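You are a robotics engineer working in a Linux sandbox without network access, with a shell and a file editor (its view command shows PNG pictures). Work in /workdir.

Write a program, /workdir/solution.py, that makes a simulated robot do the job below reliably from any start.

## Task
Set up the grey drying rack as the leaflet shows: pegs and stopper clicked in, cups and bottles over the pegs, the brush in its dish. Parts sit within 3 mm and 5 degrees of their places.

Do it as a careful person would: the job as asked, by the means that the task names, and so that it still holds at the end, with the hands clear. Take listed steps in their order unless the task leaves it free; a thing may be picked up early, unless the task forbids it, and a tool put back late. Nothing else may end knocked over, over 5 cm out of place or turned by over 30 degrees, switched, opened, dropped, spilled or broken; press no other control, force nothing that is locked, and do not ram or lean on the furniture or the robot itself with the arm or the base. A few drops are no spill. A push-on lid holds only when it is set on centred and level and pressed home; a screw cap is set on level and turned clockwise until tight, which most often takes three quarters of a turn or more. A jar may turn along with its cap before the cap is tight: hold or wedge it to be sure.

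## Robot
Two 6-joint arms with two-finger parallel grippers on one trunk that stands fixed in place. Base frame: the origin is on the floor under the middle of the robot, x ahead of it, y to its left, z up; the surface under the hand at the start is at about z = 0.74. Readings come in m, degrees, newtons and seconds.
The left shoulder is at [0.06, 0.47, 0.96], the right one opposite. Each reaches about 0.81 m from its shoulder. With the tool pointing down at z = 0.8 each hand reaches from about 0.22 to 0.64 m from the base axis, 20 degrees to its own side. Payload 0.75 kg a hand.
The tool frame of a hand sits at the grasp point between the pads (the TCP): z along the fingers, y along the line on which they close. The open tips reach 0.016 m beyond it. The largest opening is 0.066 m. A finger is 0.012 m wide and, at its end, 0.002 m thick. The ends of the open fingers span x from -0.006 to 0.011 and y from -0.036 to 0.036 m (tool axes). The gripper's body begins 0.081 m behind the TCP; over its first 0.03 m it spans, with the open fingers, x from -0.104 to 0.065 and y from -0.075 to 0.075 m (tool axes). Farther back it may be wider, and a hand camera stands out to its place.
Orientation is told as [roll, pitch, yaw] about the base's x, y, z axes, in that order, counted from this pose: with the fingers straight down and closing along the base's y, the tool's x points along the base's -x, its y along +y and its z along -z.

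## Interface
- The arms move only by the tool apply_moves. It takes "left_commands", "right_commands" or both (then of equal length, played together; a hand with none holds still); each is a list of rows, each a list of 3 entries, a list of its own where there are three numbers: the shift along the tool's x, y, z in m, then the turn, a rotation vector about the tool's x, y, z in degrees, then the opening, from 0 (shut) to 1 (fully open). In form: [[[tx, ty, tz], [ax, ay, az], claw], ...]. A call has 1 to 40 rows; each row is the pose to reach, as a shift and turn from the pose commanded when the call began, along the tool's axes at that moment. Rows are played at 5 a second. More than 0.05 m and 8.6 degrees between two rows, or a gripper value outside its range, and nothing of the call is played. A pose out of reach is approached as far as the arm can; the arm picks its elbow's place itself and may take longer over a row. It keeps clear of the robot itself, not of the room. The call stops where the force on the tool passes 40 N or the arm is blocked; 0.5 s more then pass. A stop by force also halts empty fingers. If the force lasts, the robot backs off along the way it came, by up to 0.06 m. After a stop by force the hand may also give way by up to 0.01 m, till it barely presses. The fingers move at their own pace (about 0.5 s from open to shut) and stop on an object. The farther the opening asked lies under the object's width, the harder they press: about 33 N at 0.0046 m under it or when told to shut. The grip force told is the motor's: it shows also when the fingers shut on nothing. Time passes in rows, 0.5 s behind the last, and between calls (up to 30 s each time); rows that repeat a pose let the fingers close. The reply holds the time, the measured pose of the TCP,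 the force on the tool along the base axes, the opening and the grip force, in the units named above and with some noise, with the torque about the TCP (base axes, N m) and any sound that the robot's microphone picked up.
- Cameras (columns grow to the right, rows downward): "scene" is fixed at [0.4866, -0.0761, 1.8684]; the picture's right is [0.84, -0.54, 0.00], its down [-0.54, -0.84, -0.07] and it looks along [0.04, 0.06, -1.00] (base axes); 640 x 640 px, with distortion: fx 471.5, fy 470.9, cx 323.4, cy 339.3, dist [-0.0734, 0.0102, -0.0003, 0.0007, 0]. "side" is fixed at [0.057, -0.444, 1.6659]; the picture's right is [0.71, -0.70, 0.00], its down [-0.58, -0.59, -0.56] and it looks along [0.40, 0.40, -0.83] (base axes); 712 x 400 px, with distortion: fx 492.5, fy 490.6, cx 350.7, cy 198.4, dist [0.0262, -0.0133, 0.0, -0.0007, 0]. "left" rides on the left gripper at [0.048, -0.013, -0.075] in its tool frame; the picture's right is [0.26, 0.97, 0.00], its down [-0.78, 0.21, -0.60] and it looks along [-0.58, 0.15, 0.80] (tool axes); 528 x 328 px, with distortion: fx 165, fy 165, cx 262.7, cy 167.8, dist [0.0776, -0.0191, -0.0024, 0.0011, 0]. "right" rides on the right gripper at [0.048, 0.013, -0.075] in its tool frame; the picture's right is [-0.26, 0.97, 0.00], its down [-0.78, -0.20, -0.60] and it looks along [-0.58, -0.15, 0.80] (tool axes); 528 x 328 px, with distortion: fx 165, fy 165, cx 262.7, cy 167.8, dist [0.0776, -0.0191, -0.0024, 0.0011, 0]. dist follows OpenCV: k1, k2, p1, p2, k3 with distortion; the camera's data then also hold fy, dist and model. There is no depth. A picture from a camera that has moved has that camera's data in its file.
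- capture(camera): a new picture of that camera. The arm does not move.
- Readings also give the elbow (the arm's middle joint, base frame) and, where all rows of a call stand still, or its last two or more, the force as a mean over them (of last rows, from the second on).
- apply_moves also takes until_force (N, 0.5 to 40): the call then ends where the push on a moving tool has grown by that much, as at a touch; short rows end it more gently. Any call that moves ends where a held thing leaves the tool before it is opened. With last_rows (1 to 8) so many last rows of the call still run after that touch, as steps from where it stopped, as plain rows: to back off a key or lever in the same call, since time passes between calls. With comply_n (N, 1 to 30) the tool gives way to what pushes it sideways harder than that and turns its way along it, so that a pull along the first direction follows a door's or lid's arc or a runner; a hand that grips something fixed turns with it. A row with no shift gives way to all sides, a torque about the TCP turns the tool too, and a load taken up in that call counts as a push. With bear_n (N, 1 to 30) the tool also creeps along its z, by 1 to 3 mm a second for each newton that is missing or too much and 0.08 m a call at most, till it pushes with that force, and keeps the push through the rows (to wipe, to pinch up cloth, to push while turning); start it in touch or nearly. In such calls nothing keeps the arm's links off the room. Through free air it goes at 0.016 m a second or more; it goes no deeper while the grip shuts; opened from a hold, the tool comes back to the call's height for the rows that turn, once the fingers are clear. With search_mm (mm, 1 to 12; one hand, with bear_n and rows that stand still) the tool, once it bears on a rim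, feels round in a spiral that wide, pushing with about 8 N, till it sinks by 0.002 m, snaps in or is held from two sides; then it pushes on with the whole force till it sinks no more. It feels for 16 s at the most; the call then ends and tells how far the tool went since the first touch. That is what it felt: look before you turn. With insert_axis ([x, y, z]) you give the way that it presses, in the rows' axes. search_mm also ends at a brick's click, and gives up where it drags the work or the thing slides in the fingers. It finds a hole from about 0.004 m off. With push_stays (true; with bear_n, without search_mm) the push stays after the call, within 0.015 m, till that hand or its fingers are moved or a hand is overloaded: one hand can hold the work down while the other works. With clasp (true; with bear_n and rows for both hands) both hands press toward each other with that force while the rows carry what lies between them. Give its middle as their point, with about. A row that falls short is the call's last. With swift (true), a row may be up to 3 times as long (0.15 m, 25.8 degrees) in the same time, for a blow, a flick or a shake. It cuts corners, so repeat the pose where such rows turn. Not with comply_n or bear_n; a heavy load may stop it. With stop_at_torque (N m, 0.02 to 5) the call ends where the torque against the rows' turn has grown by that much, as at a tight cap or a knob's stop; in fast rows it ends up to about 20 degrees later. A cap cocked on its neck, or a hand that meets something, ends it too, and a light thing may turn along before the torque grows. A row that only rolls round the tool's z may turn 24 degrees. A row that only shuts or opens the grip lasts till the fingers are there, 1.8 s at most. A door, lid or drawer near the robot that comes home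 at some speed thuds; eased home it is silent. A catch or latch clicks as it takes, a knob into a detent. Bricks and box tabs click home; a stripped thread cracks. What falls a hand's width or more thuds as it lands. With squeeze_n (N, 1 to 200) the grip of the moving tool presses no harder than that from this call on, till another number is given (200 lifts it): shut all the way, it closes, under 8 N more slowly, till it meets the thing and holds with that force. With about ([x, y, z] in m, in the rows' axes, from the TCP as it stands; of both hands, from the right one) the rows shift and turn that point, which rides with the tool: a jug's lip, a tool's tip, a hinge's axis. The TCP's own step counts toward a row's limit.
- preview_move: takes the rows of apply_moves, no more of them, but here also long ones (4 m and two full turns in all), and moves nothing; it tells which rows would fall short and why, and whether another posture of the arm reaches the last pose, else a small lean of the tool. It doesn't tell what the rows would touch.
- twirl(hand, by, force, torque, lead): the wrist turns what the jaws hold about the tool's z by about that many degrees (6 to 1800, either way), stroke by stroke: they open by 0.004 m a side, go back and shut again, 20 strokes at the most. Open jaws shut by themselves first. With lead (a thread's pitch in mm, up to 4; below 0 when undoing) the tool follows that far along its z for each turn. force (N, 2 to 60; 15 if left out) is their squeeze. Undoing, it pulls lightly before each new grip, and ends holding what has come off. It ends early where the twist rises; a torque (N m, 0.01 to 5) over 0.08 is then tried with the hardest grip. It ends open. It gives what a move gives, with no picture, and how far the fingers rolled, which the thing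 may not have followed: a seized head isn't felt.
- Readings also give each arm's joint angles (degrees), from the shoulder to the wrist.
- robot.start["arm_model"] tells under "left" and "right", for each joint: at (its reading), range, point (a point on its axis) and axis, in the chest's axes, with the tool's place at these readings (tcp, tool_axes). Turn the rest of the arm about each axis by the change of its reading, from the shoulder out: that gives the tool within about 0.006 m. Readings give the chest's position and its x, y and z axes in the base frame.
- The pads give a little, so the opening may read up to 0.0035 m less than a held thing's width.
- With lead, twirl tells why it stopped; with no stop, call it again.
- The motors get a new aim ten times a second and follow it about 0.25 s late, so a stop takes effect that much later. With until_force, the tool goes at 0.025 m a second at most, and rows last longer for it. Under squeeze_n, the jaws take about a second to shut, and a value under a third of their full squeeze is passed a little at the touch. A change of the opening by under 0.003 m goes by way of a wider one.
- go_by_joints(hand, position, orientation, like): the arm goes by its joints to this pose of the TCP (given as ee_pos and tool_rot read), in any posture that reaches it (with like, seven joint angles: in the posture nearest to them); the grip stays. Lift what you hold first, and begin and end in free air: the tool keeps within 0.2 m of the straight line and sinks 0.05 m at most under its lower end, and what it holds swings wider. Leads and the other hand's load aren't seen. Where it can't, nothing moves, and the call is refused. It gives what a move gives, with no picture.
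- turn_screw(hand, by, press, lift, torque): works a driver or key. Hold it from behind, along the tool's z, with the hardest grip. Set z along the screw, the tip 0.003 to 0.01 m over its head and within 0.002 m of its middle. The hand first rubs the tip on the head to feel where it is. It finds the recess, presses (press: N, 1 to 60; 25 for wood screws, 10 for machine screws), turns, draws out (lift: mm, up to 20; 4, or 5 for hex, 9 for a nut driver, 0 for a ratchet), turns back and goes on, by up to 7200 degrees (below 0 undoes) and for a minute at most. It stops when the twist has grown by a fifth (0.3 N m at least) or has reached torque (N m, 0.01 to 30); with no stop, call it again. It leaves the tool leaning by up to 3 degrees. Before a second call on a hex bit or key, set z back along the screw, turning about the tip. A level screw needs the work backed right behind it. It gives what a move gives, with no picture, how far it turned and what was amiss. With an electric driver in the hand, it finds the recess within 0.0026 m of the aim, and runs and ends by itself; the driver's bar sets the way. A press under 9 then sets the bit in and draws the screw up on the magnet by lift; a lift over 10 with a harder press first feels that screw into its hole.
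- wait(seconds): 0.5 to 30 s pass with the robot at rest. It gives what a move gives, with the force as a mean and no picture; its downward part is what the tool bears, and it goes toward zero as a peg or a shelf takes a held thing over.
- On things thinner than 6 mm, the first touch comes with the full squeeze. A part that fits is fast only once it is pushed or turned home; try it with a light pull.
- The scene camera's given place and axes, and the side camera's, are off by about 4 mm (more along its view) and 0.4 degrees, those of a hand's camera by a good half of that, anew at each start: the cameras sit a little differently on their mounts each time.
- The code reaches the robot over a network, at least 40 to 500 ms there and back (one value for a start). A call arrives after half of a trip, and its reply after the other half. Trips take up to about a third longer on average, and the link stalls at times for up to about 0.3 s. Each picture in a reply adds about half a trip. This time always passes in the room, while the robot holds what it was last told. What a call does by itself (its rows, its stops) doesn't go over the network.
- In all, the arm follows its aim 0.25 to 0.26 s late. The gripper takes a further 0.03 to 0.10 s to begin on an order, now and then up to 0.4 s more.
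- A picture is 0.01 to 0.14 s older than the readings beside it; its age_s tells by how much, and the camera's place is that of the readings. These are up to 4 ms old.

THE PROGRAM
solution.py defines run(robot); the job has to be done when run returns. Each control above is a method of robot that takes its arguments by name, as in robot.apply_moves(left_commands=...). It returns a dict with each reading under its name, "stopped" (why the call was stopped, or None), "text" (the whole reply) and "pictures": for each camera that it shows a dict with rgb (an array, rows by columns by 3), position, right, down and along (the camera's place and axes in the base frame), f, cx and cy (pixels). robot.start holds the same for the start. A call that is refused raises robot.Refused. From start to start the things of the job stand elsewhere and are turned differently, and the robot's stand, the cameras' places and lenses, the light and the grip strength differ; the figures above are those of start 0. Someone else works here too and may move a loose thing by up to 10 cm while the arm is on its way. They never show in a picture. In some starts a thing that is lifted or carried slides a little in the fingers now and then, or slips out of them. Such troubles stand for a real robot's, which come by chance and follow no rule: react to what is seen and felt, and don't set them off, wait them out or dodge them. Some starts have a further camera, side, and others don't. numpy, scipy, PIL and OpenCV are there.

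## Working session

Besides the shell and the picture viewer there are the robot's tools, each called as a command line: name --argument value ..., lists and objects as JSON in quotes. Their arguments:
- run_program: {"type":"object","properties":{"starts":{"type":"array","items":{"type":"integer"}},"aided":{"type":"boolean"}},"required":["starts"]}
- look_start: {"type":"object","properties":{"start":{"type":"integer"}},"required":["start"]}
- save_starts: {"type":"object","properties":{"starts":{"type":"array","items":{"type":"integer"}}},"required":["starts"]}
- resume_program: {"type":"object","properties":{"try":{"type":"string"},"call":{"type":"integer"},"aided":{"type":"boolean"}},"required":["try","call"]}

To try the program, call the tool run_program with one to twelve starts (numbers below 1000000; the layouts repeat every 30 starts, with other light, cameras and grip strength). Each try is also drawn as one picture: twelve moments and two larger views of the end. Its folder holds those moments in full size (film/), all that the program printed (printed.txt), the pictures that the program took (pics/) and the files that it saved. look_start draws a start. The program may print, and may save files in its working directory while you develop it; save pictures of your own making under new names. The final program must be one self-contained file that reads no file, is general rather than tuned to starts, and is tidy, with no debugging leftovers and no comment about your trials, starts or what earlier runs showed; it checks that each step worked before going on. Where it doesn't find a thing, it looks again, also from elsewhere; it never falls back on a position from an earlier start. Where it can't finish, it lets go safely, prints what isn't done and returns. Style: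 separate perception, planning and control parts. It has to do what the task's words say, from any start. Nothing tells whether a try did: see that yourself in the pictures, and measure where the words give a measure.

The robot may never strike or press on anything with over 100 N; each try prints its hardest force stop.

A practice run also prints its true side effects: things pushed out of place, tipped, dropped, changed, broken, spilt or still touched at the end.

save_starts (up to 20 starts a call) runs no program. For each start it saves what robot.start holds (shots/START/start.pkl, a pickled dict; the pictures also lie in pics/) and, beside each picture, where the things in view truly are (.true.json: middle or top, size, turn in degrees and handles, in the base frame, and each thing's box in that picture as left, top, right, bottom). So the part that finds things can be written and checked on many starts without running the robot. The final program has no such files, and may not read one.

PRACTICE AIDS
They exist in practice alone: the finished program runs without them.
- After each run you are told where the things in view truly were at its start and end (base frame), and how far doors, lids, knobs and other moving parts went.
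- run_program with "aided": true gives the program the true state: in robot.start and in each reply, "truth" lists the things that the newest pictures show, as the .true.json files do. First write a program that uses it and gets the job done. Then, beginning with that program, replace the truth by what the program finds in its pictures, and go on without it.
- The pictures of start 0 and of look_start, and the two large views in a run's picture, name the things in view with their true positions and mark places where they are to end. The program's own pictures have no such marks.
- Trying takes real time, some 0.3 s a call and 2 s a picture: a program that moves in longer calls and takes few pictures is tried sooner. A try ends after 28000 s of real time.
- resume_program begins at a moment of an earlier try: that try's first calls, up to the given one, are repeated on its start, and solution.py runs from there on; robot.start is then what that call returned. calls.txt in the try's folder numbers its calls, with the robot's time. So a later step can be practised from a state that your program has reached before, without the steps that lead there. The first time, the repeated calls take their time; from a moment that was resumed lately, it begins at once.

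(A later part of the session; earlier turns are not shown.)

run_program --starts '[0]'

```text
start 0: the program ran to its end; ended at 372 s after 196 calls; force stops 4, the hardest at 41 N; side effects: none; picture: runs/007_start0/film.png
truly, at the start (base frame, m): grey drying rack middle [0.534, 0.021, 0.753], turned -90.0 degrees; yellow espresso cup middle [0.463, -0.351, 0.772], turned -88.0 degrees; blue espresso cup middle [0.467, -0.434, 0.772], turned -88.0 degrees; orange espresso cup middle [0.46, -0.268, 0.772], turned -88.0 degrees; orange espresso cup middle [0.546, -0.265, 0.772], turned -88.0 degrees; yellow espresso cup middle [0.549, -0.348, 0.772], turned -88.0 degrees; blue espresso cup middle [0.553, -0.431, 0.772], turned -88.0 degrees; pink drinking bottle middle [0.674, -0.403, 0.814], turned -88.0 degrees; purple drinking bottle middle [0.669, -0.283, 0.814], turned -88.0 degrees; white brush dish middle [0.588, 0.264, 0.756], turned -92.0 degrees; round pot brush middle [0.588, 0.409, 0.777], turned -92.0 degrees; short white peg middle [0.438, 0.422, 0.766], turned -92.0 degrees; short white peg middle [0.436, 0.344, 0.766], turned -92.0 degrees; short white peg middle [0.433, 0.266, 0.766], turned -92.0 degrees; short white peg middle [0.51, 0.42, 0.766], turned -92.0 degrees; short white peg middle [0.508, 0.342, 0.766], turned -92.0 degrees
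truly, at the end (base frame, m): grey drying rack middle [0.512, 0.019, 0.753], turned -90.0 degrees; yellow espresso cup middle [0.463, -0.351, 0.772], turned -88.0 degrees; blue espresso cup middle [0.467, -0.434, 0.772], turned -88.0 degrees; orange espresso cup middle [0.46, -0.268, 0.772], turned -88.0 degrees; orange espresso cup middle [0.546, -0.265, 0.772], turned -88.0 degrees; yellow espresso cup middle [0.549, -0.348, 0.772], turned -88.0 degrees; blue espresso cup middle [0.553, -0.431, 0.772], turned -88.0 degrees; pink drinking bottle middle [0.674, -0.403, 0.814], turned -88.0 degrees; purple drinking bottle middle [0.669, -0.283, 0.814], turned -88.0 degrees; white brush dish middle [0.66, 0.271, 0.756], turned -96.0 degrees; round pot brush middle [0.588, 0.409, 0.777], turned -92.0 degrees; short white peg middle [0.515, 0.052, 0.782], turned -124.0 degrees; short white peg middle [0.429, -0.029, 0.78], turned -130.0 degrees; short white peg middle [0.512, -0.029, 0.78], turned -126.0 degrees; short white peg middle [0.51, 0.42, 0.766], turned -92.0 degrees; short white peg middle [0.508, 0.342, 0.766], turned -92.0 degrees
```

```bash
cd /workdir; cut -c1-210 runs/007_start0/log.txt
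```

```text
   4    4.1 rack [536.1  27.3 753.5] -0.018976820091704323 0.926829268292683 missing ['blue cup']
   7   10.5 fingers [-1.5 -0.3 -3.1] 0.9883720930232558
   9   15.1 cal left [ 0.1 -0.  -2. ] [-0.2 -0.7 -0.1] 0.92 510
  11   19.1 cal left [ 0.2 -0.2 -2.4] [ 0.7 -0.8 -0.3] 0.96 491
  13   23.1 cal left [-0.9 -0.1 -1.5] [ 0.2 -0.3 -0.1] 0.88 493
  15   27.3 cal left [ 0.8  0.  -0.1] [ 0.  -0.1  0.1] 0.94 530
  17   30.8 cal left [ 0.7 -1.2  0.8] [-0.2 -0.   0. ] 0.84 349
  19   34.8 cal left [ 0.1  0.2 -0.2] [ 0.   0.2 -0. ] 0.94 439
  21   39.1 cal left [-0.4 -0.3  0.5] [-0.1 -0.1  0. ] 0.94 386
  23   43.0 cal left [ 0.5 -0.2 -0.6] [-0.   0.   0.1] 0.85 420
  27   53.3 fingers [ 2.5  1.5 -0. ] 1.0
  29   57.7 cal right [ 0.1  0.1 -2.6] [1.  0.2 0.2] 0.95 421
  31   61.7 cal right [-0.9 -1.1 -0.9] [ 0.2  0.4 -0.1] 0.97 371
  33   65.7 cal right [ 0.3 -0.1 -0.8] [ 1.1 -1.1  0.1] 0.93 436
  35   69.9 cal right [0.5 0.  0.2] [-0.1 -0.1 -0. ] 0.93 444
  37   73.4 cal right [ 0.3  0.1 -0.1] [-0.1 -0.2 -0. ] 0.89 364
  39   77.3 cal right [0.8 0.2 0.1] [0.1 0.  0. ] 0.85 277
  41   81.5 cal right [-0.1 -0.9 -0.3] [-0.1 -0.1  0.1] 0.96 301
  43   85.4 cal right [0.3 0.  0.1] [-0.  -0.1 -0. ] 0.85 407
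  50  115.8 slide left [ 7.1 -0.6  1.2] [-0.9 -0.8  0.1] [11.1, -8.4, -2.4]
  50  115.8 slide right [ 7.6 -0.9  1. ] [ 0.6 -0.7 -0.2] [11.8, 9.7, -1.2]
  51  118.3 slide left [15.8  1.1  4.9] [-1.3 -1.6  1. ] [13.3, -8.0, -2.4]
  51  118.3 slide right [15.8 -3.7  5.1] [ 1.4 -1.5 -1.1] [7.4, 2.2, -1.7]
  52  121.0 slide left [ 2.7 -1.9 -2. ] [-0.3 -0.3 -0. ] [8.2, -9.5, -6.6]
  52  121.0 slide right [ 2.   1.8 -3.4] [ 0.3 -0.3  0.1] [8.6, 9.7, -6.6]
  53  123.3 slide left [ 2.6 -2.7 -1.9] [-0.2 -0.3 -0.1] [6.0, -8.7, -6.6]
  53  123.3 slide right [ 1.7  2.5 -3.6] [ 0.2 -0.5  0.1] [7.2, 10.7, -6.4]
  54  125.7 slide left [ 0.8 -3.1 -1.7] [-0.6 -0.6 -0. ] [5.5, -9.6, -6.2]
  54  125.7 slide right [ 1.4  2.3 -3.6] [ 0.5 -0.4  0.2] [5.9, 10.7, -7.6]
  60  140.1 slid [131.3  -0.5  -0.1] [-0.   0.  -0.4] 0.9349593495934959
  60  140.1 checkpoint
  60  140.1 plan left 30 -13.029037676847082 -47.398670527559055
  62  144.7 take short peg [-0.4  0.7 -0.3] 0.84 77 [0.44 1.  ]
  65  151.1 approach [ 0.  -0.9  2.3] [-0.1 -0.2  0. ]
  66  152.8 at grasp [ 1.  -0.1  0.4] [-0.1 -0.2  0. ]
  67  154.8 gap 15.8 expected 17.2 [ 1.8 -0.7  0.1] [-0.  -0.1 -0.3]
  69  156.3 held [0.7 0.1 0.3] [ 0.6  0.7 -0.4] 0.89 79 gap 15.8 sd [ 0.4  0.1  0.3 17.8 23.2]
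  71  161.4 held [ 0.  -0.   0.1] [ 0.2  0.2 -0.1] 0.92 81 gap 15.8 sd [ 0.3  0.2  0.3 17.  16.6]
  71  161.4 rack seen [ 0.9 -0.5 -0.2] [-0.1  0.   0.1] 0.94 232
  76  169.2 over [ 0.2 -0.5  0.9] [-0.3 -0.1 -0.2]
  77  169.2 held [ 0.  0. -0.] [ 0. -0. -0.] 0.93 82 gap 15.8 sd [ 0.3  0.3  0.3 14.7 16.8]
  77  169.2 rack seen [ 0.2  0.3 -0.4] [-0.1  0.   0. ] 0.94 222
  82  176.7 over [-0.2  0.2 -0.9] [0.  0.2 0. ]
  83  178.2 down 11 [-0.3  1.5 10. ] [ 0.3  0.1 -0. ] [-3.6, 5.1, 3.9] 15.8 lead [ 0.03 -0.62 -0.23  0.22 -0.31 -0.25]
  84  179.5 down 8 [ 0.3 -0.3  9.4] [-0.  -0.2  0.1] [0.5, -0.9, 4.3] 15.8 lead [-0.06 -0.56 -0.34  0.51 -0.07 -0.58]
  85  180.8 down 5 [ 0.3 -0.8  9.1] [-0.2 -0.2  0.1] [-1.3, 1.6, 6.8] 15.8 lead [-0.25 -0.33 -0.28  0.34 -0.26 -0.57]
  86  182.4 down 2 [ 0.1 -1.6  8.7] [-0.2 -0.3  0.1] [-0.8, -0.8, 9.4] 15.8 lead [-0.32 -0.11  0.06  0.39 -0.43 -0.66]
  87  184.1 down -2 [ 0.7 -2.2  8.1] [-0.5 -0.5 -0. ] [-9.6, 11.4, 10.9] 15.6 lead [-0.28  0.21 -0.02  0.27 -0.38 -0.45]
  88  186.1 down -6 [ 0.3 -2.1  3.3] [-0.4 -0.4 -0.1] [-9.1, 9.7, 10.8] 15.8 lead [-0.28  0.2  -0.23  0.2  -0.37 -0.3 ]
  89  187.8 down -10 [ 1.2 -3.1  2.7] [-0.6 -0.5 -0.1] [-9.3, 9.5, 12.6] 15.8 lead [-0.27  0.3  -0.03  0.16 -0.68 -0.09]
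  90  189.7 down -15 [ 1.7 -3.6  2.5] [-0.8 -0.7 -0.1] [-7.0, 6.8, 18.1] 15.8 lead [-0.24  0.83  0.04  0.05 -0.7  -0.06]
  91  191.8 down -20 [ 1.9 -4.   2.4] [-0.9 -0.9 -0.2] [-16.9, 18.2, 23.9] 15.8 lead [-0.23  1.4  -0.33 -0.14 -0.83  0.15]
  92  194.2    reply apply_moves stopped in row 8 (left hand): the force on the tool passed its limit at 40 N (the readings are from after the stop); the commanded pose is now the measured one ['stops so far: 1
  92  194.2 down -26 [ 3.  -5.7  2.8] [-1.  -1.2 -0.1] [-7.0, 8.5, 2.3] 15.6 lead [ 0.   -1.27 -0.45  0.    0.    0.  ]
  93  194.2 held [0.5 1.5 1.3] [-0.7  1.6  0.5] 0.43 39 gap 15.6 sd [ 1.2  0.8  0.9 39.2 42.7]
  94  196.2    reply apply_moves None ['stops so far: 1, the hardest at 40 N']
  94  196.2 relaxed [ 3.  -5.7  3. ] [-1.1 -1.1 -0.2] [-1.5, 1.8, 5.9]
  95  197.9    reply apply_moves None ['stops so far: 1, the hardest at 40 N']
  96  199.7    reply apply_moves None ['stops so far: 1, the hardest at 40 N']
  97  201.4    reply apply_moves None ['stops so far: 1, the hardest at 40 N']
  98  201.4 result [ 2.  -1.9  2.1] [4.  0.5 0. ] 0.6730769230769231
  98  201.4 rack seen [ 0.7 -1.2 -0.3] [-0.  0.  0.] 0.75 322
  98  201.4 plan left 20 -17.671780430822587 -52.99724407944838
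  99  207.0    reply apply_moves None ['stops so far: 1, the hardest at 40 N']
 100  207.0 take short peg [-1.4  0.7 -0.6] 0.99 94 [0.82 1.  ]
 101  209.2    reply apply_moves None ['stops so far: 1, the hardest at 40 N']
 102  212.3    reply apply_moves None ['stops so far: 1, the hardest at 40 N']
 102  212.3 approach [ 0.7 -0.4 -0.8] [-0.1 -0.2 -0.2]
 103  213.6    reply apply_moves None ['stops so far: 1, the hardest at 40 N']
 103  213.6 at grasp [ 0.9 -0.1 -0.5] [-0.  -0.2 -0. ]
 104  215.6    reply apply_moves None ['stops so far: 1, the hardest at 40 N']
 104  215.6 gap 16.0 expected 17.2 [ 1.4 -0.1 -0.3] [ 0.  -0.4 -0.3]
 105  217.1    reply apply_moves None ['stops so far: 1, the hardest at 40 N']
 106  217.1 held [-0.2  0.4  0. ] [-0.1  0.4  0.1] 0.91 72 gap 16.0 sd [ 0.4  0.1  0.4 18.  25.7]
 107  222.7    reply apply_moves None ['stops so far: 1, the hardest at 40 N']
 108  222.7 held [ 0.  -0.1  0. ] [-0.   0.3  0. ] 0.97 77 gap 16.2 sd [ 0.2  0.2  0.4 21.1 19.4]
 108  222.7 rack seen [-0.  -0.4 -0.2] [-0.  0.  0.] 0.83 260
 109  225.0    reply apply_moves None ['stops so far: 1, the hardest at 40 N']
 110  226.3    reply apply_moves None ['stops so far: 1, the hardest at 40 N']
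 111  227.7    reply apply_moves None ['stops so far: 1, the hardest at 40 N']
 111  227.7 over [ 0.4 -0.2 -0.1] [-0.2 -0.2  0. ]
 112  227.7 held [-0.1  0.   0.2] [-0.1 -0.5  0. ] 0.99 77 gap 16.2 sd [ 0.2  0.2  0.3 20.7 18.2]
 112  227.7 rack seen [-0.2  0.3  0.1] [-0.1  0.  -0. ] 0.85 246
 113  229.9    reply apply_moves None ['stops so far: 1, the hardest at 40 N']
 114  231.2    reply apply_moves None ['stops so far: 1, the hardest at 40 N']
 114  231.2 over [-0.8 -0.2 -0.6] [ 0.1  0.1 -0. ]
 115  232.7    reply apply_moves None ['stops so far: 1, the hardest at 40 N']
 115  232.7 down 11 [ 3.2  0.2 13.6] [-0.4 -0.3  0. ] [0.5, -1.4, 4.9] 16.2 lead [ 0.01 -0.58 -0.41  0.04  0.44 -0.04]
 116  234.3    reply apply_moves None ['stops so far: 1, the hardest at 40 N']
 116  234.3 down 8 [ 2.5  0.  10.7] [-0.4 -0.1  0. ] [-0.3, 1.1, 4.3] 16.2 lead [ 0.18 -0.57 -0.37 -0.07  0.28  0.01]
 117  235.8    reply apply_moves None ['stops so far: 1, the hardest at 40 N']
 117  235.8 down 5 [ 2.2 -0.2 10.3] [-0.4 -0.1  0. ] [-5.0, 8.2, 7.3] 16.2 lead [ 0.15 -0.31 -0.32 -0.06 -0.02 -0.02]
 118  237.4    reply apply_moves None ['stops so far: 1, the hardest at 40 N']
 118  237.4 down 2 [ 2.  -1.1  9.2] [-0.5 -0.3  0. ] [-6.6, 7.8, 10.8] 16.2 lead [ 0.09 -0.13 -0.32 -0.04 -0.01 -0.09]
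 119  239.2    reply apply_moves None ['stops so far: 1, the hardest at 40 N']
 119  239.2 down -2 [ 1.4 -2.9  5. ] [-0.6 -0.5 -0. ] [-6.8, 9.9, 8.2] 16.4 lead [-0.09 -0.25 -0.12  0.12  0.12 -0.29]
 120  241.0    reply apply_moves None ['stops so far: 1, the hardest at 40 N']
 120  241.0 down -6 [ 1.6 -3.2  3.6] [-0.8 -0.6 -0.1] [-3.2, 2.1, 13.6] 16.4 lead [-0.26  0.07 -0.23  0.09  0.12 -0.29]
 121  243.0    reply apply_moves None ['stops so far: 1, the hardest at 40 N']
 121  243.0 down -10 [ 1.9 -3.6  3.5] [-0.7 -0.5 -0.1] [-9.6, 12.5, 18.6] 16.4 lead [-0.25  0.31  0.19  0.02 -0.63 -0.07]
 122  245.1    reply apply_moves None ['stops so far: 1, the hardest at 40 N']
 122  245.1 down -15 [ 1.8 -3.8  3.5] [-1.  -0.7 -0.3] [-15.5, 20.4, 22.0] 16.2 lead [-0.21  1.   -0.18 -0.13 -0.64  0.24]
 123  247.4    reply apply_moves None ['stops so far: 1, the hardest at 40 N']
 123  247.4 down -20 [ 1.9 -3.9  3.4] [-1.3 -0.9 -0.3] [-16.1, 21.1, 27.7] 16.2 lead [-0.19  1.76 -0.69 -0.18 -0.47  0.29]
 124  249.7    reply apply_moves stopped in row 7 (left hand): the force on the tool passed its limit at 40 N (the readings are from after the stop); the commanded pose is now the measured one ['stops so far: 2
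 124  249.7 down -26 [ 1.7 -4.   3.4] [-1.2 -1.1 -0.2] [2.3, -4.2, 2.5] 16.0 lead [ 0.   -1.27 -0.45  0.    0.    0.  ]
 125  249.7 held [0.8 1.2 2.7] [-0.4  1.9  0.2] 0.49 40 gap 16.0 sd [ 1.3  1.1  1.4 63.8 54.1]
 126  251.7    reply apply_moves None ['stops so far: 2, the hardest at 40 N']
 126  251.7 relaxed [ 1.6 -4.   3.5] [-1.2 -1.1 -0.3] [-8.4, 10.1, 6.4]
 127  253.3    reply apply_moves None ['stops so far: 2, the hardest at 40 N']
 128  255.0    reply apply_moves None ['stops so far: 2, the hardest at 40 N']
 129  256.7    reply apply_moves None ['stops so far: 2, the hardest at 40 N']
 130  256.7 result [ 1.5 -1.1  2. ] [ 2.9 -0.5  0. ] 0.5980392156862745
 130  256.7 rack seen [ 0.7 -0.5 -0.2] [-0.1  0.   0.1] 0.70 356
 130  256.7 plan left 20 -6.334064315125339 -42.08861356356075
 131  262.8    reply apply_moves None ['stops so far: 2, the hardest at 40 N']
 132  262.8 take short peg [-2.   0.8 -0.5] 0.97 91 [0.8 1. ]
 133  265.2    reply apply_moves None ['stops so far: 2, the hardest at 40 N']
 134  266.6    reply apply_moves None ['stops so far: 2, the hardest at 40 N']
 135  269.7    reply apply_moves None ['stops so far: 2, the hardest at 40 N']
 135  269.7 approach [-0.8 -0.3 -0.8] [-0.1  0.1 -0.2]
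 136  271.0    reply apply_moves None ['stops so far: 2, the hardest at 40 N']
 136  271.0 at grasp [ 0.2 -0.4  0.4] [-0.1 -0.  -0.2]
 137  272.9    reply apply_moves None ['stops so far: 2, the hardest at 40 N']
 137  272.9 gap 16.0 expected 17.2 [ 1.5 -0.1  0.6] [-0.1 -0.2  0.2]
 138  274.4    reply apply_moves None ['stops so far: 2, the hardest at 40 N']
 139  274.4 held [-0.9  0.3  0.2] [ 0.1  0.5 -0. ] 0.96 73 gap 16.0 sd [ 0.4  0.1  0.4 16.7 25.1]
 140  280.6    reply apply_moves None ['stops so far: 2, the hardest at 40 N']
 141  280.6 held [-0.1  0.   0.4] [-0.  0.  0.] 1.00 76 gap 16.0 sd [ 0.2  0.1  0.3 16.5 15.1]
 141  280.6 rack seen [-0.9  0.4 -0.4] [ 0.  -0.  -0.1] 0.66 270
 142  283.1    reply apply_moves None ['stops so far: 2, the hardest at 40 N']
 142  283.1 over [0.3 0.2 2. ] [ 0.  -0.1  0. ]
 143  283.1 held [-0.1  0.   0.1] [-0.3 -0.5  0.1] 1.00 77 gap 16.0 sd [ 0.2  0.2  0.3 20.7 15.8]
 143  283.1 rack seen [ 0.3 -0.1 -0.4] [ 0. -0. -0.] 0.66 261
 144  285.2    reply apply_moves None ['stops so far: 2, the hardest at 40 N']
 145  286.6    reply apply_moves None ['stops so far: 2, the hardest at 40 N']
 145  286.6 over [-0.4 -0.7 -0.3] [0.  0.2 0.2]
 146  288.0    reply apply_moves None ['stops so far: 2, the hardest at 40 N']
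 147  289.3    reply apply_moves None ['stops so far: 2, the hardest at 40 N']
 147  289.3 down 11 [ 3.2 -0.3 12.8] [-0.1 -0.2 -0. ] [0.0, 1.1, 3.8] 16.0 lead [ 0.16 -0.73 -0.15  0.07 -0.01 -0.2 ]
 148  291.0    reply apply_moves None ['stops so far: 2, the hardest at 40 N']
 148  291.0 down 8 [ 3.  -0.7 10.9] [-0.4 -0.2  0. ] [1.5, -0.8, 4.6] 16.0 lead [ 0.17 -0.54 -0.32  0.    0.18  0.02]
 149  292.5    reply apply_moves None ['stops so far: 2, the hardest at 40 N']
 149  292.5 down 5 [ 2.8 -0.9 10.5] [-0.4 -0.2  0. ] [-2.9, 2.8, 6.4] 16.0 lead [ 0.14 -0.27 -0.39 -0.15 -0.11 -0.01]
 150  294.1    reply apply_moves None ['stops so far: 2, the hardest at 40 N']
 150  294.1 down 2 [ 3.8 -1.8  9.3] [-0.7 -0.5  0.1] [-1.6, 1.0, 8.3] 16.4 lead [ 0.14 -0.12 -0.29 -0.17  0.15 -0.01]
 151  295.8    reply apply_moves None ['stops so far: 2, the hardest at 40 N']
 151  295.8 down -2 [ 4.1 -3.3  7.5] [-1.  -0.9  0. ] [1.9, -1.2, 8.0] 16.2 lead [ 0.02  0.14 -0.47 -0.04  0.56 -0.13]
 152  297.8    reply apply_moves None ['stops so far: 2, the hardest at 40 N']
 152  297.8 down -6 [ 3.9 -4.   5.1] [-0.8 -0.7 -0.1] [-14.1, 12.7, 12.3] 16.2 lead [-0.2   0.09 -0.16 -0.22 -0.09 -0.08]
 153  299.8    reply apply_moves None ['stops so far: 2, the hardest at 40 N']
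 153  299.8 down -10 [ 4.1 -4.2  4.9] [-1.  -0.8 -0.1] [-7.0, 6.7, 18.0] 16.0 lead [-0.2   0.56 -0.02 -0.24 -0.35  0.09]
 154  301.9    reply apply_moves None ['stops so far: 2, the hardest at 40 N']
 154  301.9 down -15 [ 4.2 -4.5  4.7] [-0.9 -1.  -0.4] [-8.9, 5.9, 25.3] 16.0 lead [-0.23  1.1  -0.06 -0.16 -0.7   0.38]
 155  304.2    reply apply_moves None ['stops so far: 2, the hardest at 40 N']
 155  304.2 down -20 [ 4.6 -4.8  4.6] [-1.  -1.2 -0.3] [-8.3, 8.7, 27.9] 16.0 lead [-0.28  1.65 -0.13  0.04 -0.96  0.11]
 156  306.6    reply apply_moves stopped in row 8 (left hand): the force on the tool passed its limit at 41 N (the readings are from after the stop); the commanded pose is now the measured one ['stops so far: 3
 156  306.6 down -26 [ 4.4 -4.9  4.7] [-0.9 -1.3 -0.4] [-4.4, 2.1, 4.6] 16.2 lead [ 0.   -1.27 -0.45  0.    0.    0.  ]
 157  306.6 held [-0.4 -0.2 -0.1] [-0.   0.3  0. ] 0.25 19 gap 16.2 sd [  2.    2.2   2.7 240.5 187. ]
 158  308.6    reply apply_moves None ['stops so far: 3, the hardest at 41 N']
 158  308.6 relaxed [ 4.2 -4.8  4.8] [-1.  -1.1 -0.4] [-9.5, 8.8, 6.9]
 159  310.4    reply apply_moves None ['stops so far: 3, the hardest at 41 N']
 160  312.0    reply apply_moves None ['stops so far: 3, the hardest at 41 N']
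 161  313.8    reply apply_moves None ['stops so far: 3, the hardest at 41 N']
 162  313.8 result [ 2.8 -1.5  2.1] [ 2.1 -0.1  0. ] 0.53
 162  313.8 rack seen [ 0.2 -0.1 -0.7] [ 0.1 -0.   0. ] 0.59 373
 162  313.8 plan left 15 -24.288588298166744 -47.8117385462224
 163  318.1    reply apply_moves None ['stops so far: 3, the hardest at 41 N']
 164  318.1 take short peg [-0.6  1.7 -0.6] 1.00 90 [0.88 1.  ]
 165  322.0    reply apply_moves None ['stops so far: 3, the hardest at 41 N']
 165  322.0 approach [-0.5  0.1 -1.2] [-0.1 -0.1  0.2]
 166  323.3    reply apply_moves None ['stops so far: 3, the hardest at 41 N']
 167  324.6    reply apply_moves None ['stops so far: 3, the hardest at 41 N']
 168  326.0    reply apply_moves None ['stops so far: 3, the hardest at 41 N']
 169  327.3    reply apply_moves None ['stops so far: 3, the hardest at 41 N']
 169  327.3 at grasp [-0.9  0.5 -0.7] [ 0.1 -0.1  0. ]
 170  329.2    reply apply_moves None ['stops so far: 3, the hardest at 41 N']
 170  329.2 gap 16.0 expected 17.2 [-2.7  0.1 -0.3] [ 0.2  0.4 -0.3]
 171  330.8    reply apply_moves None ['stops so far: 3, the hardest at 41 N']
 172  330.8 held [-0.   0.2  0.3] [ 0.5  0.1 -0.1] 0.97 64 gap 16.0 sd [ 0.2  0.1  0.5 24.3 22.1]
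 173  335.0    reply apply_moves None ['stops so far: 3, the hardest at 41 N']
 174  335.0 held [-0.1 -0.  -0.1] [-0.1 -0.2  0. ] 0.94 62 gap 16.0 sd [ 0.2  0.2  0.5 27.5 19.9]
 174  335.0 rack seen [ 0.1 -0.3  0. ] [0. 0. 0.] 0.77 272
 175  337.6    reply apply_moves None ['stops so far: 3, the hardest at 41 N']
 176  338.9    reply apply_moves None ['stops so far: 3, the hardest at 41 N']
 176  338.9 over [ 0.6 -0.2 -0.7] [ 0.  -0.3 -0.1]
 177  338.9 held [ 0.1 -0.  -0. ] [ 0.2  0.3 -0. ] 0.95 63 gap 16.0 sd [ 0.2  0.2  0.5 24.5 20. ]
 177  338.9 rack seen [-0.3  0.1  0.2] [ 0. -0. -0.] 0.77 266
 178  341.0    reply apply_moves None ['stops so far: 3, the hardest at 41 N']
 179  342.3    reply apply_moves None ['stops so far: 3, the hardest at 41 N']
 179  342.3 over [0.7 0.7 0. ] [-0.  -0.1  0.5]
 180  343.8    reply apply_moves None ['stops so far: 3, the hardest at 41 N']
 181  345.1    reply apply_moves None ['stops so far: 3, the hardest at 41 N']
 181  345.1 down 11 [-0.3  3.9 11.2] [-0.5 -0.2 -0.1] [1.7, -2.3, 2.2] 16.0 lead [-0.02 -0.71 -0.56  0.04  0.6  -0.06]
 182  346.5    reply apply_moves None ['stops so far: 3, the hardest at 41 N']
 182  346.5 down 8 [-0.4  3.7 11. ] [-0.5 -0.  -0.2] [-7.7, 10.1, 3.4] 16.0 lead [ 0.19 -0.47 -0.67 -0.28  0.24  0.25]
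 183  348.0    reply apply_moves None ['stops so far: 3, the hardest at 41 N']
 183  348.0 down 5 [-0.3  2.4  9.9] [-0.5 -0.3 -0.2] [-6.5, 7.4, 5.0] 16.0 lead [ 0.04 -0.31 -0.57 -0.01  0.03  0.01]
 184  349.6    reply apply_moves None ['stops so far: 3, the hardest at 41 N']
 184  349.6 down 2 [-0.9 -0.1  6.4] [-0.6 -0.4 -0.4] [-8.1, 7.5, 7.0] 16.0 lead [-0.38 -0.53 -0.24 -0.03  0.04  0.01]
 185  351.1    reply apply_moves None ['stops so far: 3, the hardest at 41 N']
 185  351.1 down -2 [-0.8 -0.3  4.2] [-0.6 -0.4 -0.3] [-1.1, 1.0, 10.2] 16.0 lead [-0.39 -0.34  0.12 -0.   -0.21 -0.12]
 186  352.8    reply apply_moves None ['heard: snap', 'stops so far: 3, the hardest at 41 N']
 186  352.8 down -6 [-1.  -0.5  0.4] [-0.6 -0.4 -0.2] [-2.6, 2.8, 10.3] 16.0 lead [-0.44 -0.28  0.1   0.04 -0.23 -0.29]
 187  354.5    reply apply_moves None ['stops so far: 3, the hardest at 41 N']
 187  354.5 down -10 [-0.6 -0.6 -0.5] [-0.7 -0.6 -0.1] [-4.2, 2.2, 16.5] 16.0 lead [-0.46  0.15 -0.06  0.16 -0.29 -0.55]
 188  356.4    reply apply_moves None ['stops so far: 3, the hardest at 41 N']
 188  356.4 down -15 [-0.4 -0.6 -0.6] [-1.  -0.5 -0.2] [-7.3, 7.0, 21.0] 16.0 lead [-0.31  0.82 -0.51 -0.23 -0.53 -0.  ]
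 189  358.5    reply apply_moves stopped in row 6 (left hand): the force on the tool passed its limit at 40 N (the readings are from after the stop); the commanded pose is now the measured one ['stops so far: 4
 189  358.5 down -20 [ 0.4 -1.5 -2.4] [-1.2 -0.6 -0.2] [5.0, -5.9, 0.7] 16.4 lead [ 0.   -1.27 -0.45  0.    0.    0.  ]
 190  358.5 held [ 1.1  0.1 -2.2] [-0.  1.  0.] 0.94 63 gap 16.4 sd [ 0.3  0.2  0.6 28.9 27. ]
 191  360.5    reply apply_moves None ['stops so far: 4, the hardest at 41 N']
 191  360.5 relaxed [ 0.2 -1.4 -2.3] [-1.2 -0.6 -0.2] [-3.7, 4.5, 2.1]
 192  362.3    reply apply_moves None ['stops so far: 4, the hardest at 41 N']
 193  364.1    reply apply_moves None ['stops so far: 4, the hardest at 41 N']
 194  365.8    reply apply_moves None ['stops so far: 4, the hardest at 41 N']
 195  365.8 result [ 0.4 -0.2 -0.6] [-0.1  0.2 -0. ] 0.9473684210526315
 195  365.8 rack seen [ 0.2  0.  -0.1] [ 0. -0.  0.] 0.76 480
 196  371.4    reply apply_moves None ['stops so far: 4, the hardest at 41 N']
```

View /workdir/runs/007_start0/film.png

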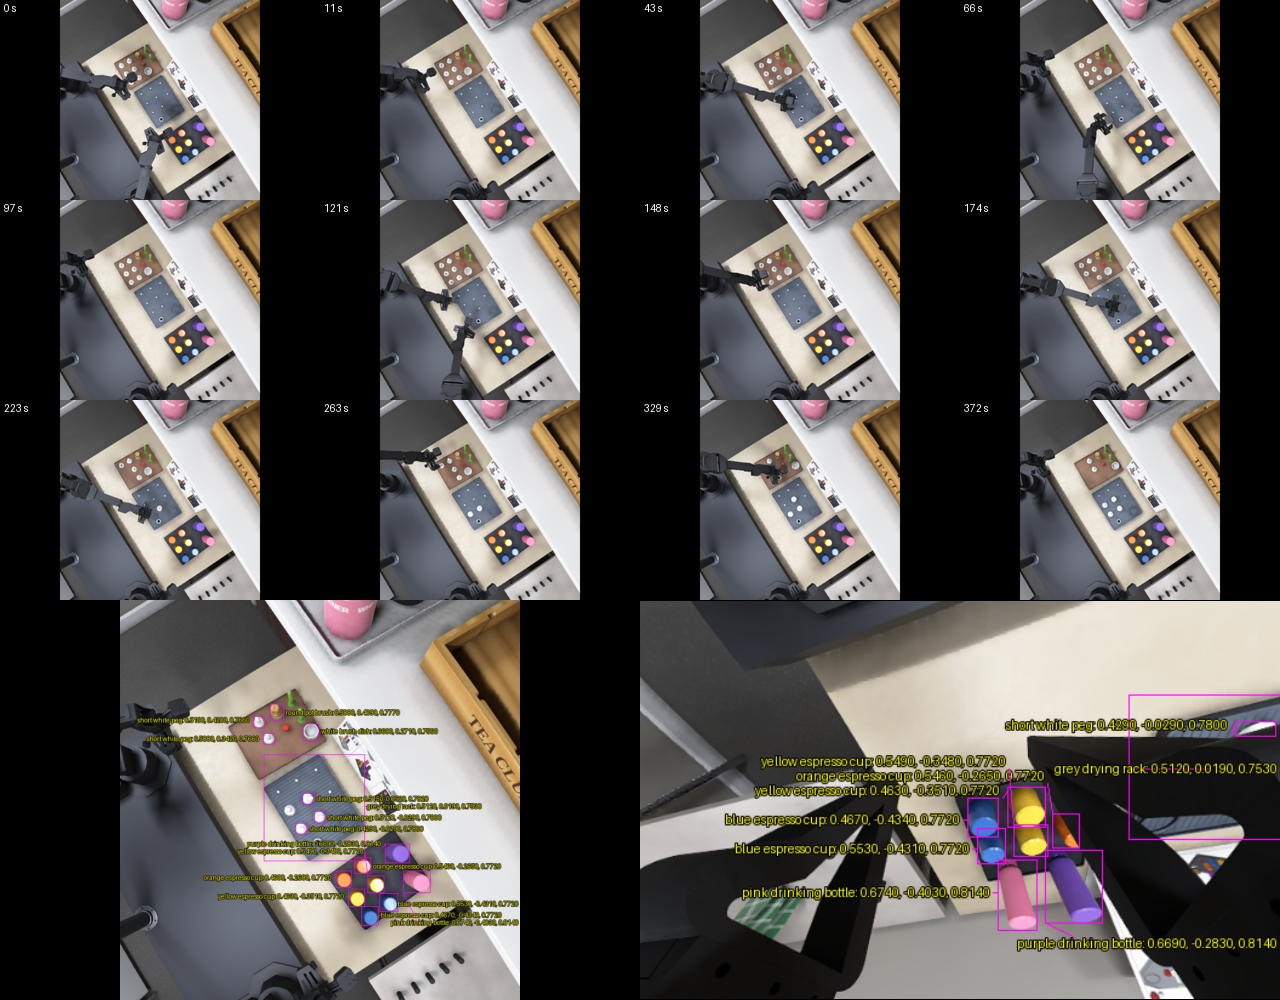

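```bash
cd /workdir; wc -l src/* dev/*; cat src/00_head.py src/05_model.py src/10_geometry.py
```

```text
   13 src/00_head.py
   84 src/05_model.py
  157 src/10_geometry.py
  263 src/20_vision.py
   96 src/22_things.py
  110 src/23_scene.py
   59 src/25_calib.py
   56 src/27_world.py
  159 src/30_plan.py
  179 src/40_control.py
  183 src/50_job.py
   36 dev/base.py
   10 dev/build.py
   32 dev/cam.py
   33 dev/devlib.py
   20 dev/e1.py
   30 dev/e2.py
   23 dev/e3.py
   47 dev/e4.py
   28 dev/e5.py
   38 dev/kin.py
   28 dev/lib0.py
   13 dev/mont.py
 1697 total
"""Sets up the drying rack as its leaflet shows.

The rack is drawn close so that both arms can work on it, is fitted out part by part in the
leaflet's order, and is pushed back. The scene camera tells where things are; the hand cameras,
calibrated on the rack, guide each grasp and each insertion, and check the result.
"""

import cv2
import numpy as np
from scipy.optimize import least_squares
from scipy.spatial.transform import Rotation


# ----------------------------------------------------------------------------
# What the things look like (metres)
# ----------------------------------------------------------------------------

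TABLE_Z = 0.74
TRAY_Z = 0.744
TABLE = np.array([[0.17, -0.62], [0.75, 0.62]])
EDGE_NOISE = 1.0            # pixels, per mark

BRIGHT = (0.33, 0.34, 0.33)
DARK = (-0.33, -0.34, -0.33)
WHITE = [(0.0, 0.3, 0.7)]
PALE = (-400, 400, -1, 0.15, 0.48)
RACK_GREY = np.array([79.0, 85.0, 91.0])


class Shape:
    """A turned solid.

    profile: (radius, height) pairs in mm from the foot up.
    contrast: mixes of red, green and blue in which it stands out from what is around it.
    colour: its ranges of hue and saturation, and its least brightness.
    grip: the height at which it is gripped, and how far that lies beyond the TCP, in mm."""

    def __init__(self, name, profile, contrast, colour=None, grip=(0, 0)):
        self.name, self.contrast, self.colour = name, contrast, colour
        self.profile = np.array(profile, float) / 1000
        self.grip_height, self.grip_depth = np.array(grip, float) / 1000
        self.radius, self.height = self.profile.max(0)
        self.grip_width = 2 * np.interp(self.grip_height, self.profile[:, 1], self.profile[:, 0])


CUP = [(28, 0), (25, 54), (22.5, 57)]
BOTTLE = [(24, 0), (24, 19.5), (28.5, 27), (28.3, 138), (25.3, 141)]
SHORT_PEG = Shape("short peg", [(21, 0), (21, 1), (17, 8), (9.3, 9), (8.2, 40), (5.3, 44)],
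                  WHITE, PALE, (29, 3))
TALL_PEG = Shape("tall peg", [(16.5, 0), (16.5, 1), (12.8, 8), (8.7, 9), (7.4, 90), (5.2, 94.3)],
                 [(-0.4, 1, -0.6)], (72, 110, 0.42, 1.1, 0.15), (55, 0))
STOPPER = Shape("stopper", [(7.5, 0), (9, 1.5), (9, 6.9), (12.8, 7), (13, 17.7), (11.3, 20)],
                [(1, -0.7, -0.3)], (-8, 11, 0.58, 1.1, 0.22), (16, 10))
DISH = Shape("dish", [(26, 0), (28.8, 2.6), (28.8, 24.5)], WHITE, PALE, (19, 7))
BRUSH = Shape("brush", [(22, 0), (20.5, 22), (21.6, 23), (21.6, 32.3), (19, 33.7), (10.4, 37.6), (10.6, 44),
                        (15.8, 50), (15.7, 61.6), (11.2, 66)],
              [(-0.6, 1.8, -1.2), (0.7, 0.1, -0.9), (0.3, 0.5, -0.3)], (30.5, 43, 0.39, 0.78, 0.22), (56, 6))
ORANGE_CUP = Shape("orange cup", CUP, [(1, -0.3, -0.7), (0.7, 0, 0)], (12, 33, 0.55, 1.1, 0.2), (44, 2))
YELLOW_CUP = Shape("yellow cup", CUP, [(0.3, 0.7, -1), (0.3, 0.4, 0)], (39.5, 64, 0.45, 1.1, 0.2), (44, 2))
BLUE_CUP = Shape("blue cup", CUP, [(-1, 0, 1), (0, 0, 0.7)], (200, 230, 0.34, 1.1, 0.12), (44, 2))
PINK_BOTTLE = Shape("pink bottle", BOTTLE, [(1, -1, 0), (0.5, 0, 0)], (322, 358, 0.22, 0.64, 0.25), (108, 0))
PURPLE_BOTTLE = Shape("purple bottle", BOTTLE, [(0, -1, 1), (0, 0, 0.5)], (250, 290, 0.3, 1.1, 0.15), (108, 0))

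# The rack's frame lies in the middle of its ribbed floor, x away from the robot and y to its left.
RACK_FLOOR = 0.0135
RACK_HALF = np.array([0.127, 0.165])
RACK_RIM = 0.005
RIB_PITCH = 0.01256
RIB_WIDTH = 0.0015
STUD = Shape("stud", [(4.9, 0), (4.9, 10.3), (3.5, 11.8)], [BRIGHT])
DRAIN = Shape("drain", [(16, 0), (16, 8)], [BRIGHT])
STUDS = np.array([[-85, 120], [-85, 38], [-85, -44], [-3, 120], [-3, 38], [-3, -44], [81, 115], [81, 15]]) / 1000
DRAIN_AT = np.array([-0.060, -0.122])
RING_AT = np.array([0.073, -0.115])
FIRM = (STUD, SHORT_PEG, TALL_PEG, STOPPER)

# The leaflet's steps: each part with its place on the rack.
LEAFLET = ([(SHORT_PEG, (*STUDS[k], 0)) for k in (5, 2, 4, 1, 3, 0)]
           + [(TALL_PEG, (*STUDS[k], 0)) for k in (7, 6)]
           + [(STOPPER, (*DRAIN_AT, 0.001)), (DISH, (*RING_AT, 0))]
           + [(cup, (*STUDS[k], 0)) for cup, k in ((YELLOW_CUP, 3), (BLUE_CUP, 4), (ORANGE_CUP, 5),
                                                   (ORANGE_CUP, 0), (YELLOW_CUP, 1), (BLUE_CUP, 2))]
           + [(BRUSH, (*RING_AT, 0.003)), (PINK_BOTTLE, (*STUDS[6], 0)), (PURPLE_BOTTLE, (*STUDS[7], 0))])

# A finger in the tool's frame, y counted outwards from its pad: knee, tip (two corners) and root.
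FINGER_EDGE = np.array([[17.2, 23.5, -31.0], [8.6, 0.1, 16.0], [-2.0, 0.2, 16.2], [-22.0, 5.6, -40.0]]) / 1000
FINGER_HULLS = [np.array(corners) / 1000 for corners in (
    [[8.6, 0, 16], [-2, 0, 16], [19, 27, -38], [20, 0, -40], [-22, 5, -40], [-20, 27, -40], [-28, 5, -62], [20, 0, -62]],
    [[x, y, z] for y in (1, 24) for x, z in ((17, -38), (25, -44), (28.5, -51), (27, -60), (5, -75), (-25, -60))])]

# The gripper's body as boxes in the tool's frame: rail, camera, the bracket opposite it, and wrist.
HAND_BOXES = [((-0.033, -0.077, -0.125), (0.033, 0.077, -0.080)), ((0.03, -0.028, -0.115), (0.067, 0.028, -0.068)),
              ((-0.106, -0.028, -0.13), (-0.03, 0.028, -0.080)), ((-0.05, -0.04, -0.23), (0.05, 0.04, -0.125))]
FULL_GAP = 0.066
PAD_MIDDLE = 0.0025
PLATFORM_EDGE, PLATFORM_Z = 0.168, 0.83
LEAFLET_FOOT, LEAFLET_SLOPE = 0.728, 0.58
# ----------------------------------------------------------------------------
# Geometry
# ----------------------------------------------------------------------------

UP = np.array([0.0, 0.0, 1.0])
TOOL_DOWN = np.diag([-1.0, 1.0, -1.0])


def unit(v):
    v = np.asarray(v, float)
    return v / np.maximum(np.linalg.norm(v, axis=-1, keepdims=True), 1e-12)


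def rot(vector):
    """Rotation matrix of a rotation vector (radians)."""
    return cv2.Rodrigues(np.asarray(vector, float))[0]


def rotvec(matrix):
    return Rotation.from_matrix(matrix).as_rotvec()


def rot_z(degrees):
    return rot([0.0, 0.0, np.radians(degrees)])


def rot_between(a, b):
    """The smallest rotation that turns unit vector a into unit vector b."""
    axis = np.cross(a, b)
    size = np.linalg.norm(axis)
    if size < 1e-9:
        return np.eye(3) if a @ b > 0 else rot(np.pi * unit(np.cross(a, [0.6, 0.7, 0.4])))
    return rot(axis / size * np.arctan2(size, a @ b))


def angle_between(a, b):
    return float(np.degrees(np.arccos(np.clip(unit(a) @ unit(b), -1.0, 1.0))))


def heading(v):
    return float(np.degrees(np.arctan2(v[1], v[0])))


def wrap(degrees):
    return (degrees + 180.0) % 360.0 - 180.0


def box_corners(low, high):
    return np.stack(np.meshgrid(*zip(low, high)), -1).reshape(-1, 3)


class Pose:
    """A rigid frame: origin p, and axes in the columns of R."""

    def __init__(self, p=(0.0, 0.0, 0.0), R=None):
        self.p = np.array(p, float)
        self.R = np.eye(3) if R is None else np.array(R, float)

    def __matmul__(self, other):
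        return Pose(self.p + self.R @ other.p, self.R @ other.R)

    def inverse(self):
        return Pose(-self.R.T @ self.p, self.R.T)

    def apply(self, points):
        return np.asarray(points, float) @ self.R.T + self.p

    def shifted(self, shift):
        return Pose(self.p + shift, self.R)

    def raised(self, height):
        return Pose(self.p + height * UP, self.R)

    def nudged(self, step):
        """Shifted by step[:3], and turned about its own origin by step[3:]."""
        return Pose(self.p + step[:3], rot(step[3:]) @ self.R)

    def step_to(self, other):
        return np.r_[other.p - self.p, rotvec(other.R @ self.R.T)]

    @property
    def axis(self):
        return self.R[:, 2]

    @property
    def lean(self):
        return angle_between(self.axis, UP)

    @property
    def yaw(self):
        return heading(self.R[:, 0])


def tool_axes(azimuth, tilt):
    """Tool pointing down, then leaning out by tilt towards azimuth; its jaws close level."""
    return rot_z(azimuth) @ rot([0.0, -np.radians(tilt), 0.0]) @ TOOL_DOWN


def axes_of_reading(angles):
    return Rotation.from_euler("xyz", angles, degrees=True).as_matrix() @ TOOL_DOWN


def reading_of_axes(R):
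    return Rotation.from_matrix(R @ TOOL_DOWN).as_euler("xyz", degrees=True)


class Chain:
    """Forward and inverse kinematics of one arm, from the model that the robot reports."""

    MOVING = [0, 1, 3, 4, 5, 6]

    def __init__(self, start, side):
        model = start["arm_model"][side]
        chest = Pose(start["chest position"], np.array(start["chest axes"]).T)
        self.rest = np.radians(model["at"])[self.MOVING]
        self.limits = np.radians(model["range"])[self.MOVING]
        self.points = chest.apply(model["point"])[self.MOVING]
        self.axes = unit(np.array(model["axis"])[self.MOVING] @ chest.R.T)
        axes = Rotation.from_matrix(np.array(model["tool_axes"]).T).as_matrix()
        self.tool = chest @ Pose(model["tcp"], axes)
        self.shoulder = self.points[1]
        self.hand_length = np.linalg.norm(self.tool.p - self.points[4])

    def _links(self, q):
        R, t = np.eye(3), np.zeros(3)
        axes, points = [], []
        for axis, point, turn in zip(self.axes, self.points, q - self.rest):
            axes.append(R @ axis)
            points.append(R @ point + t)
            r = rot(axis * turn)
            t = t + R @ (point - r @ point)
            R = R @ r
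        return Pose(t, R) @ self.tool, np.array(axes), np.array(points)

    def joint_places(self, q):
        return self._links(q)[2]

    def forward(self, q):
        """The tool's pose and its Jacobian."""
        pose, axes, points = self._links(q)
        return pose, np.vstack([np.cross(axes, pose.p - points).T, axes.T])

    def inverse(self, goal, seed):
        """Joint angles near seed that reach goal, or come as close as they can."""
        q = np.array(seed, float)
        for _ in range(40):
            pose, J = self.forward(q)
            error = pose.step_to(goal)
            if np.abs(error).max() < 1e-6:
                break
            step = np.linalg.solve(J.T @ J + 1e-6 * np.eye(6), J.T @ error)
            q += step * min(1.0, 0.3 / max(np.abs(step).max(), 1e-9))
        return q

    def stretch(self, pose):
        """Distance from the shoulder to the wrist."""
        return np.linalg.norm(pose.p - self.hand_length * pose.axis - self.shoulder)
```

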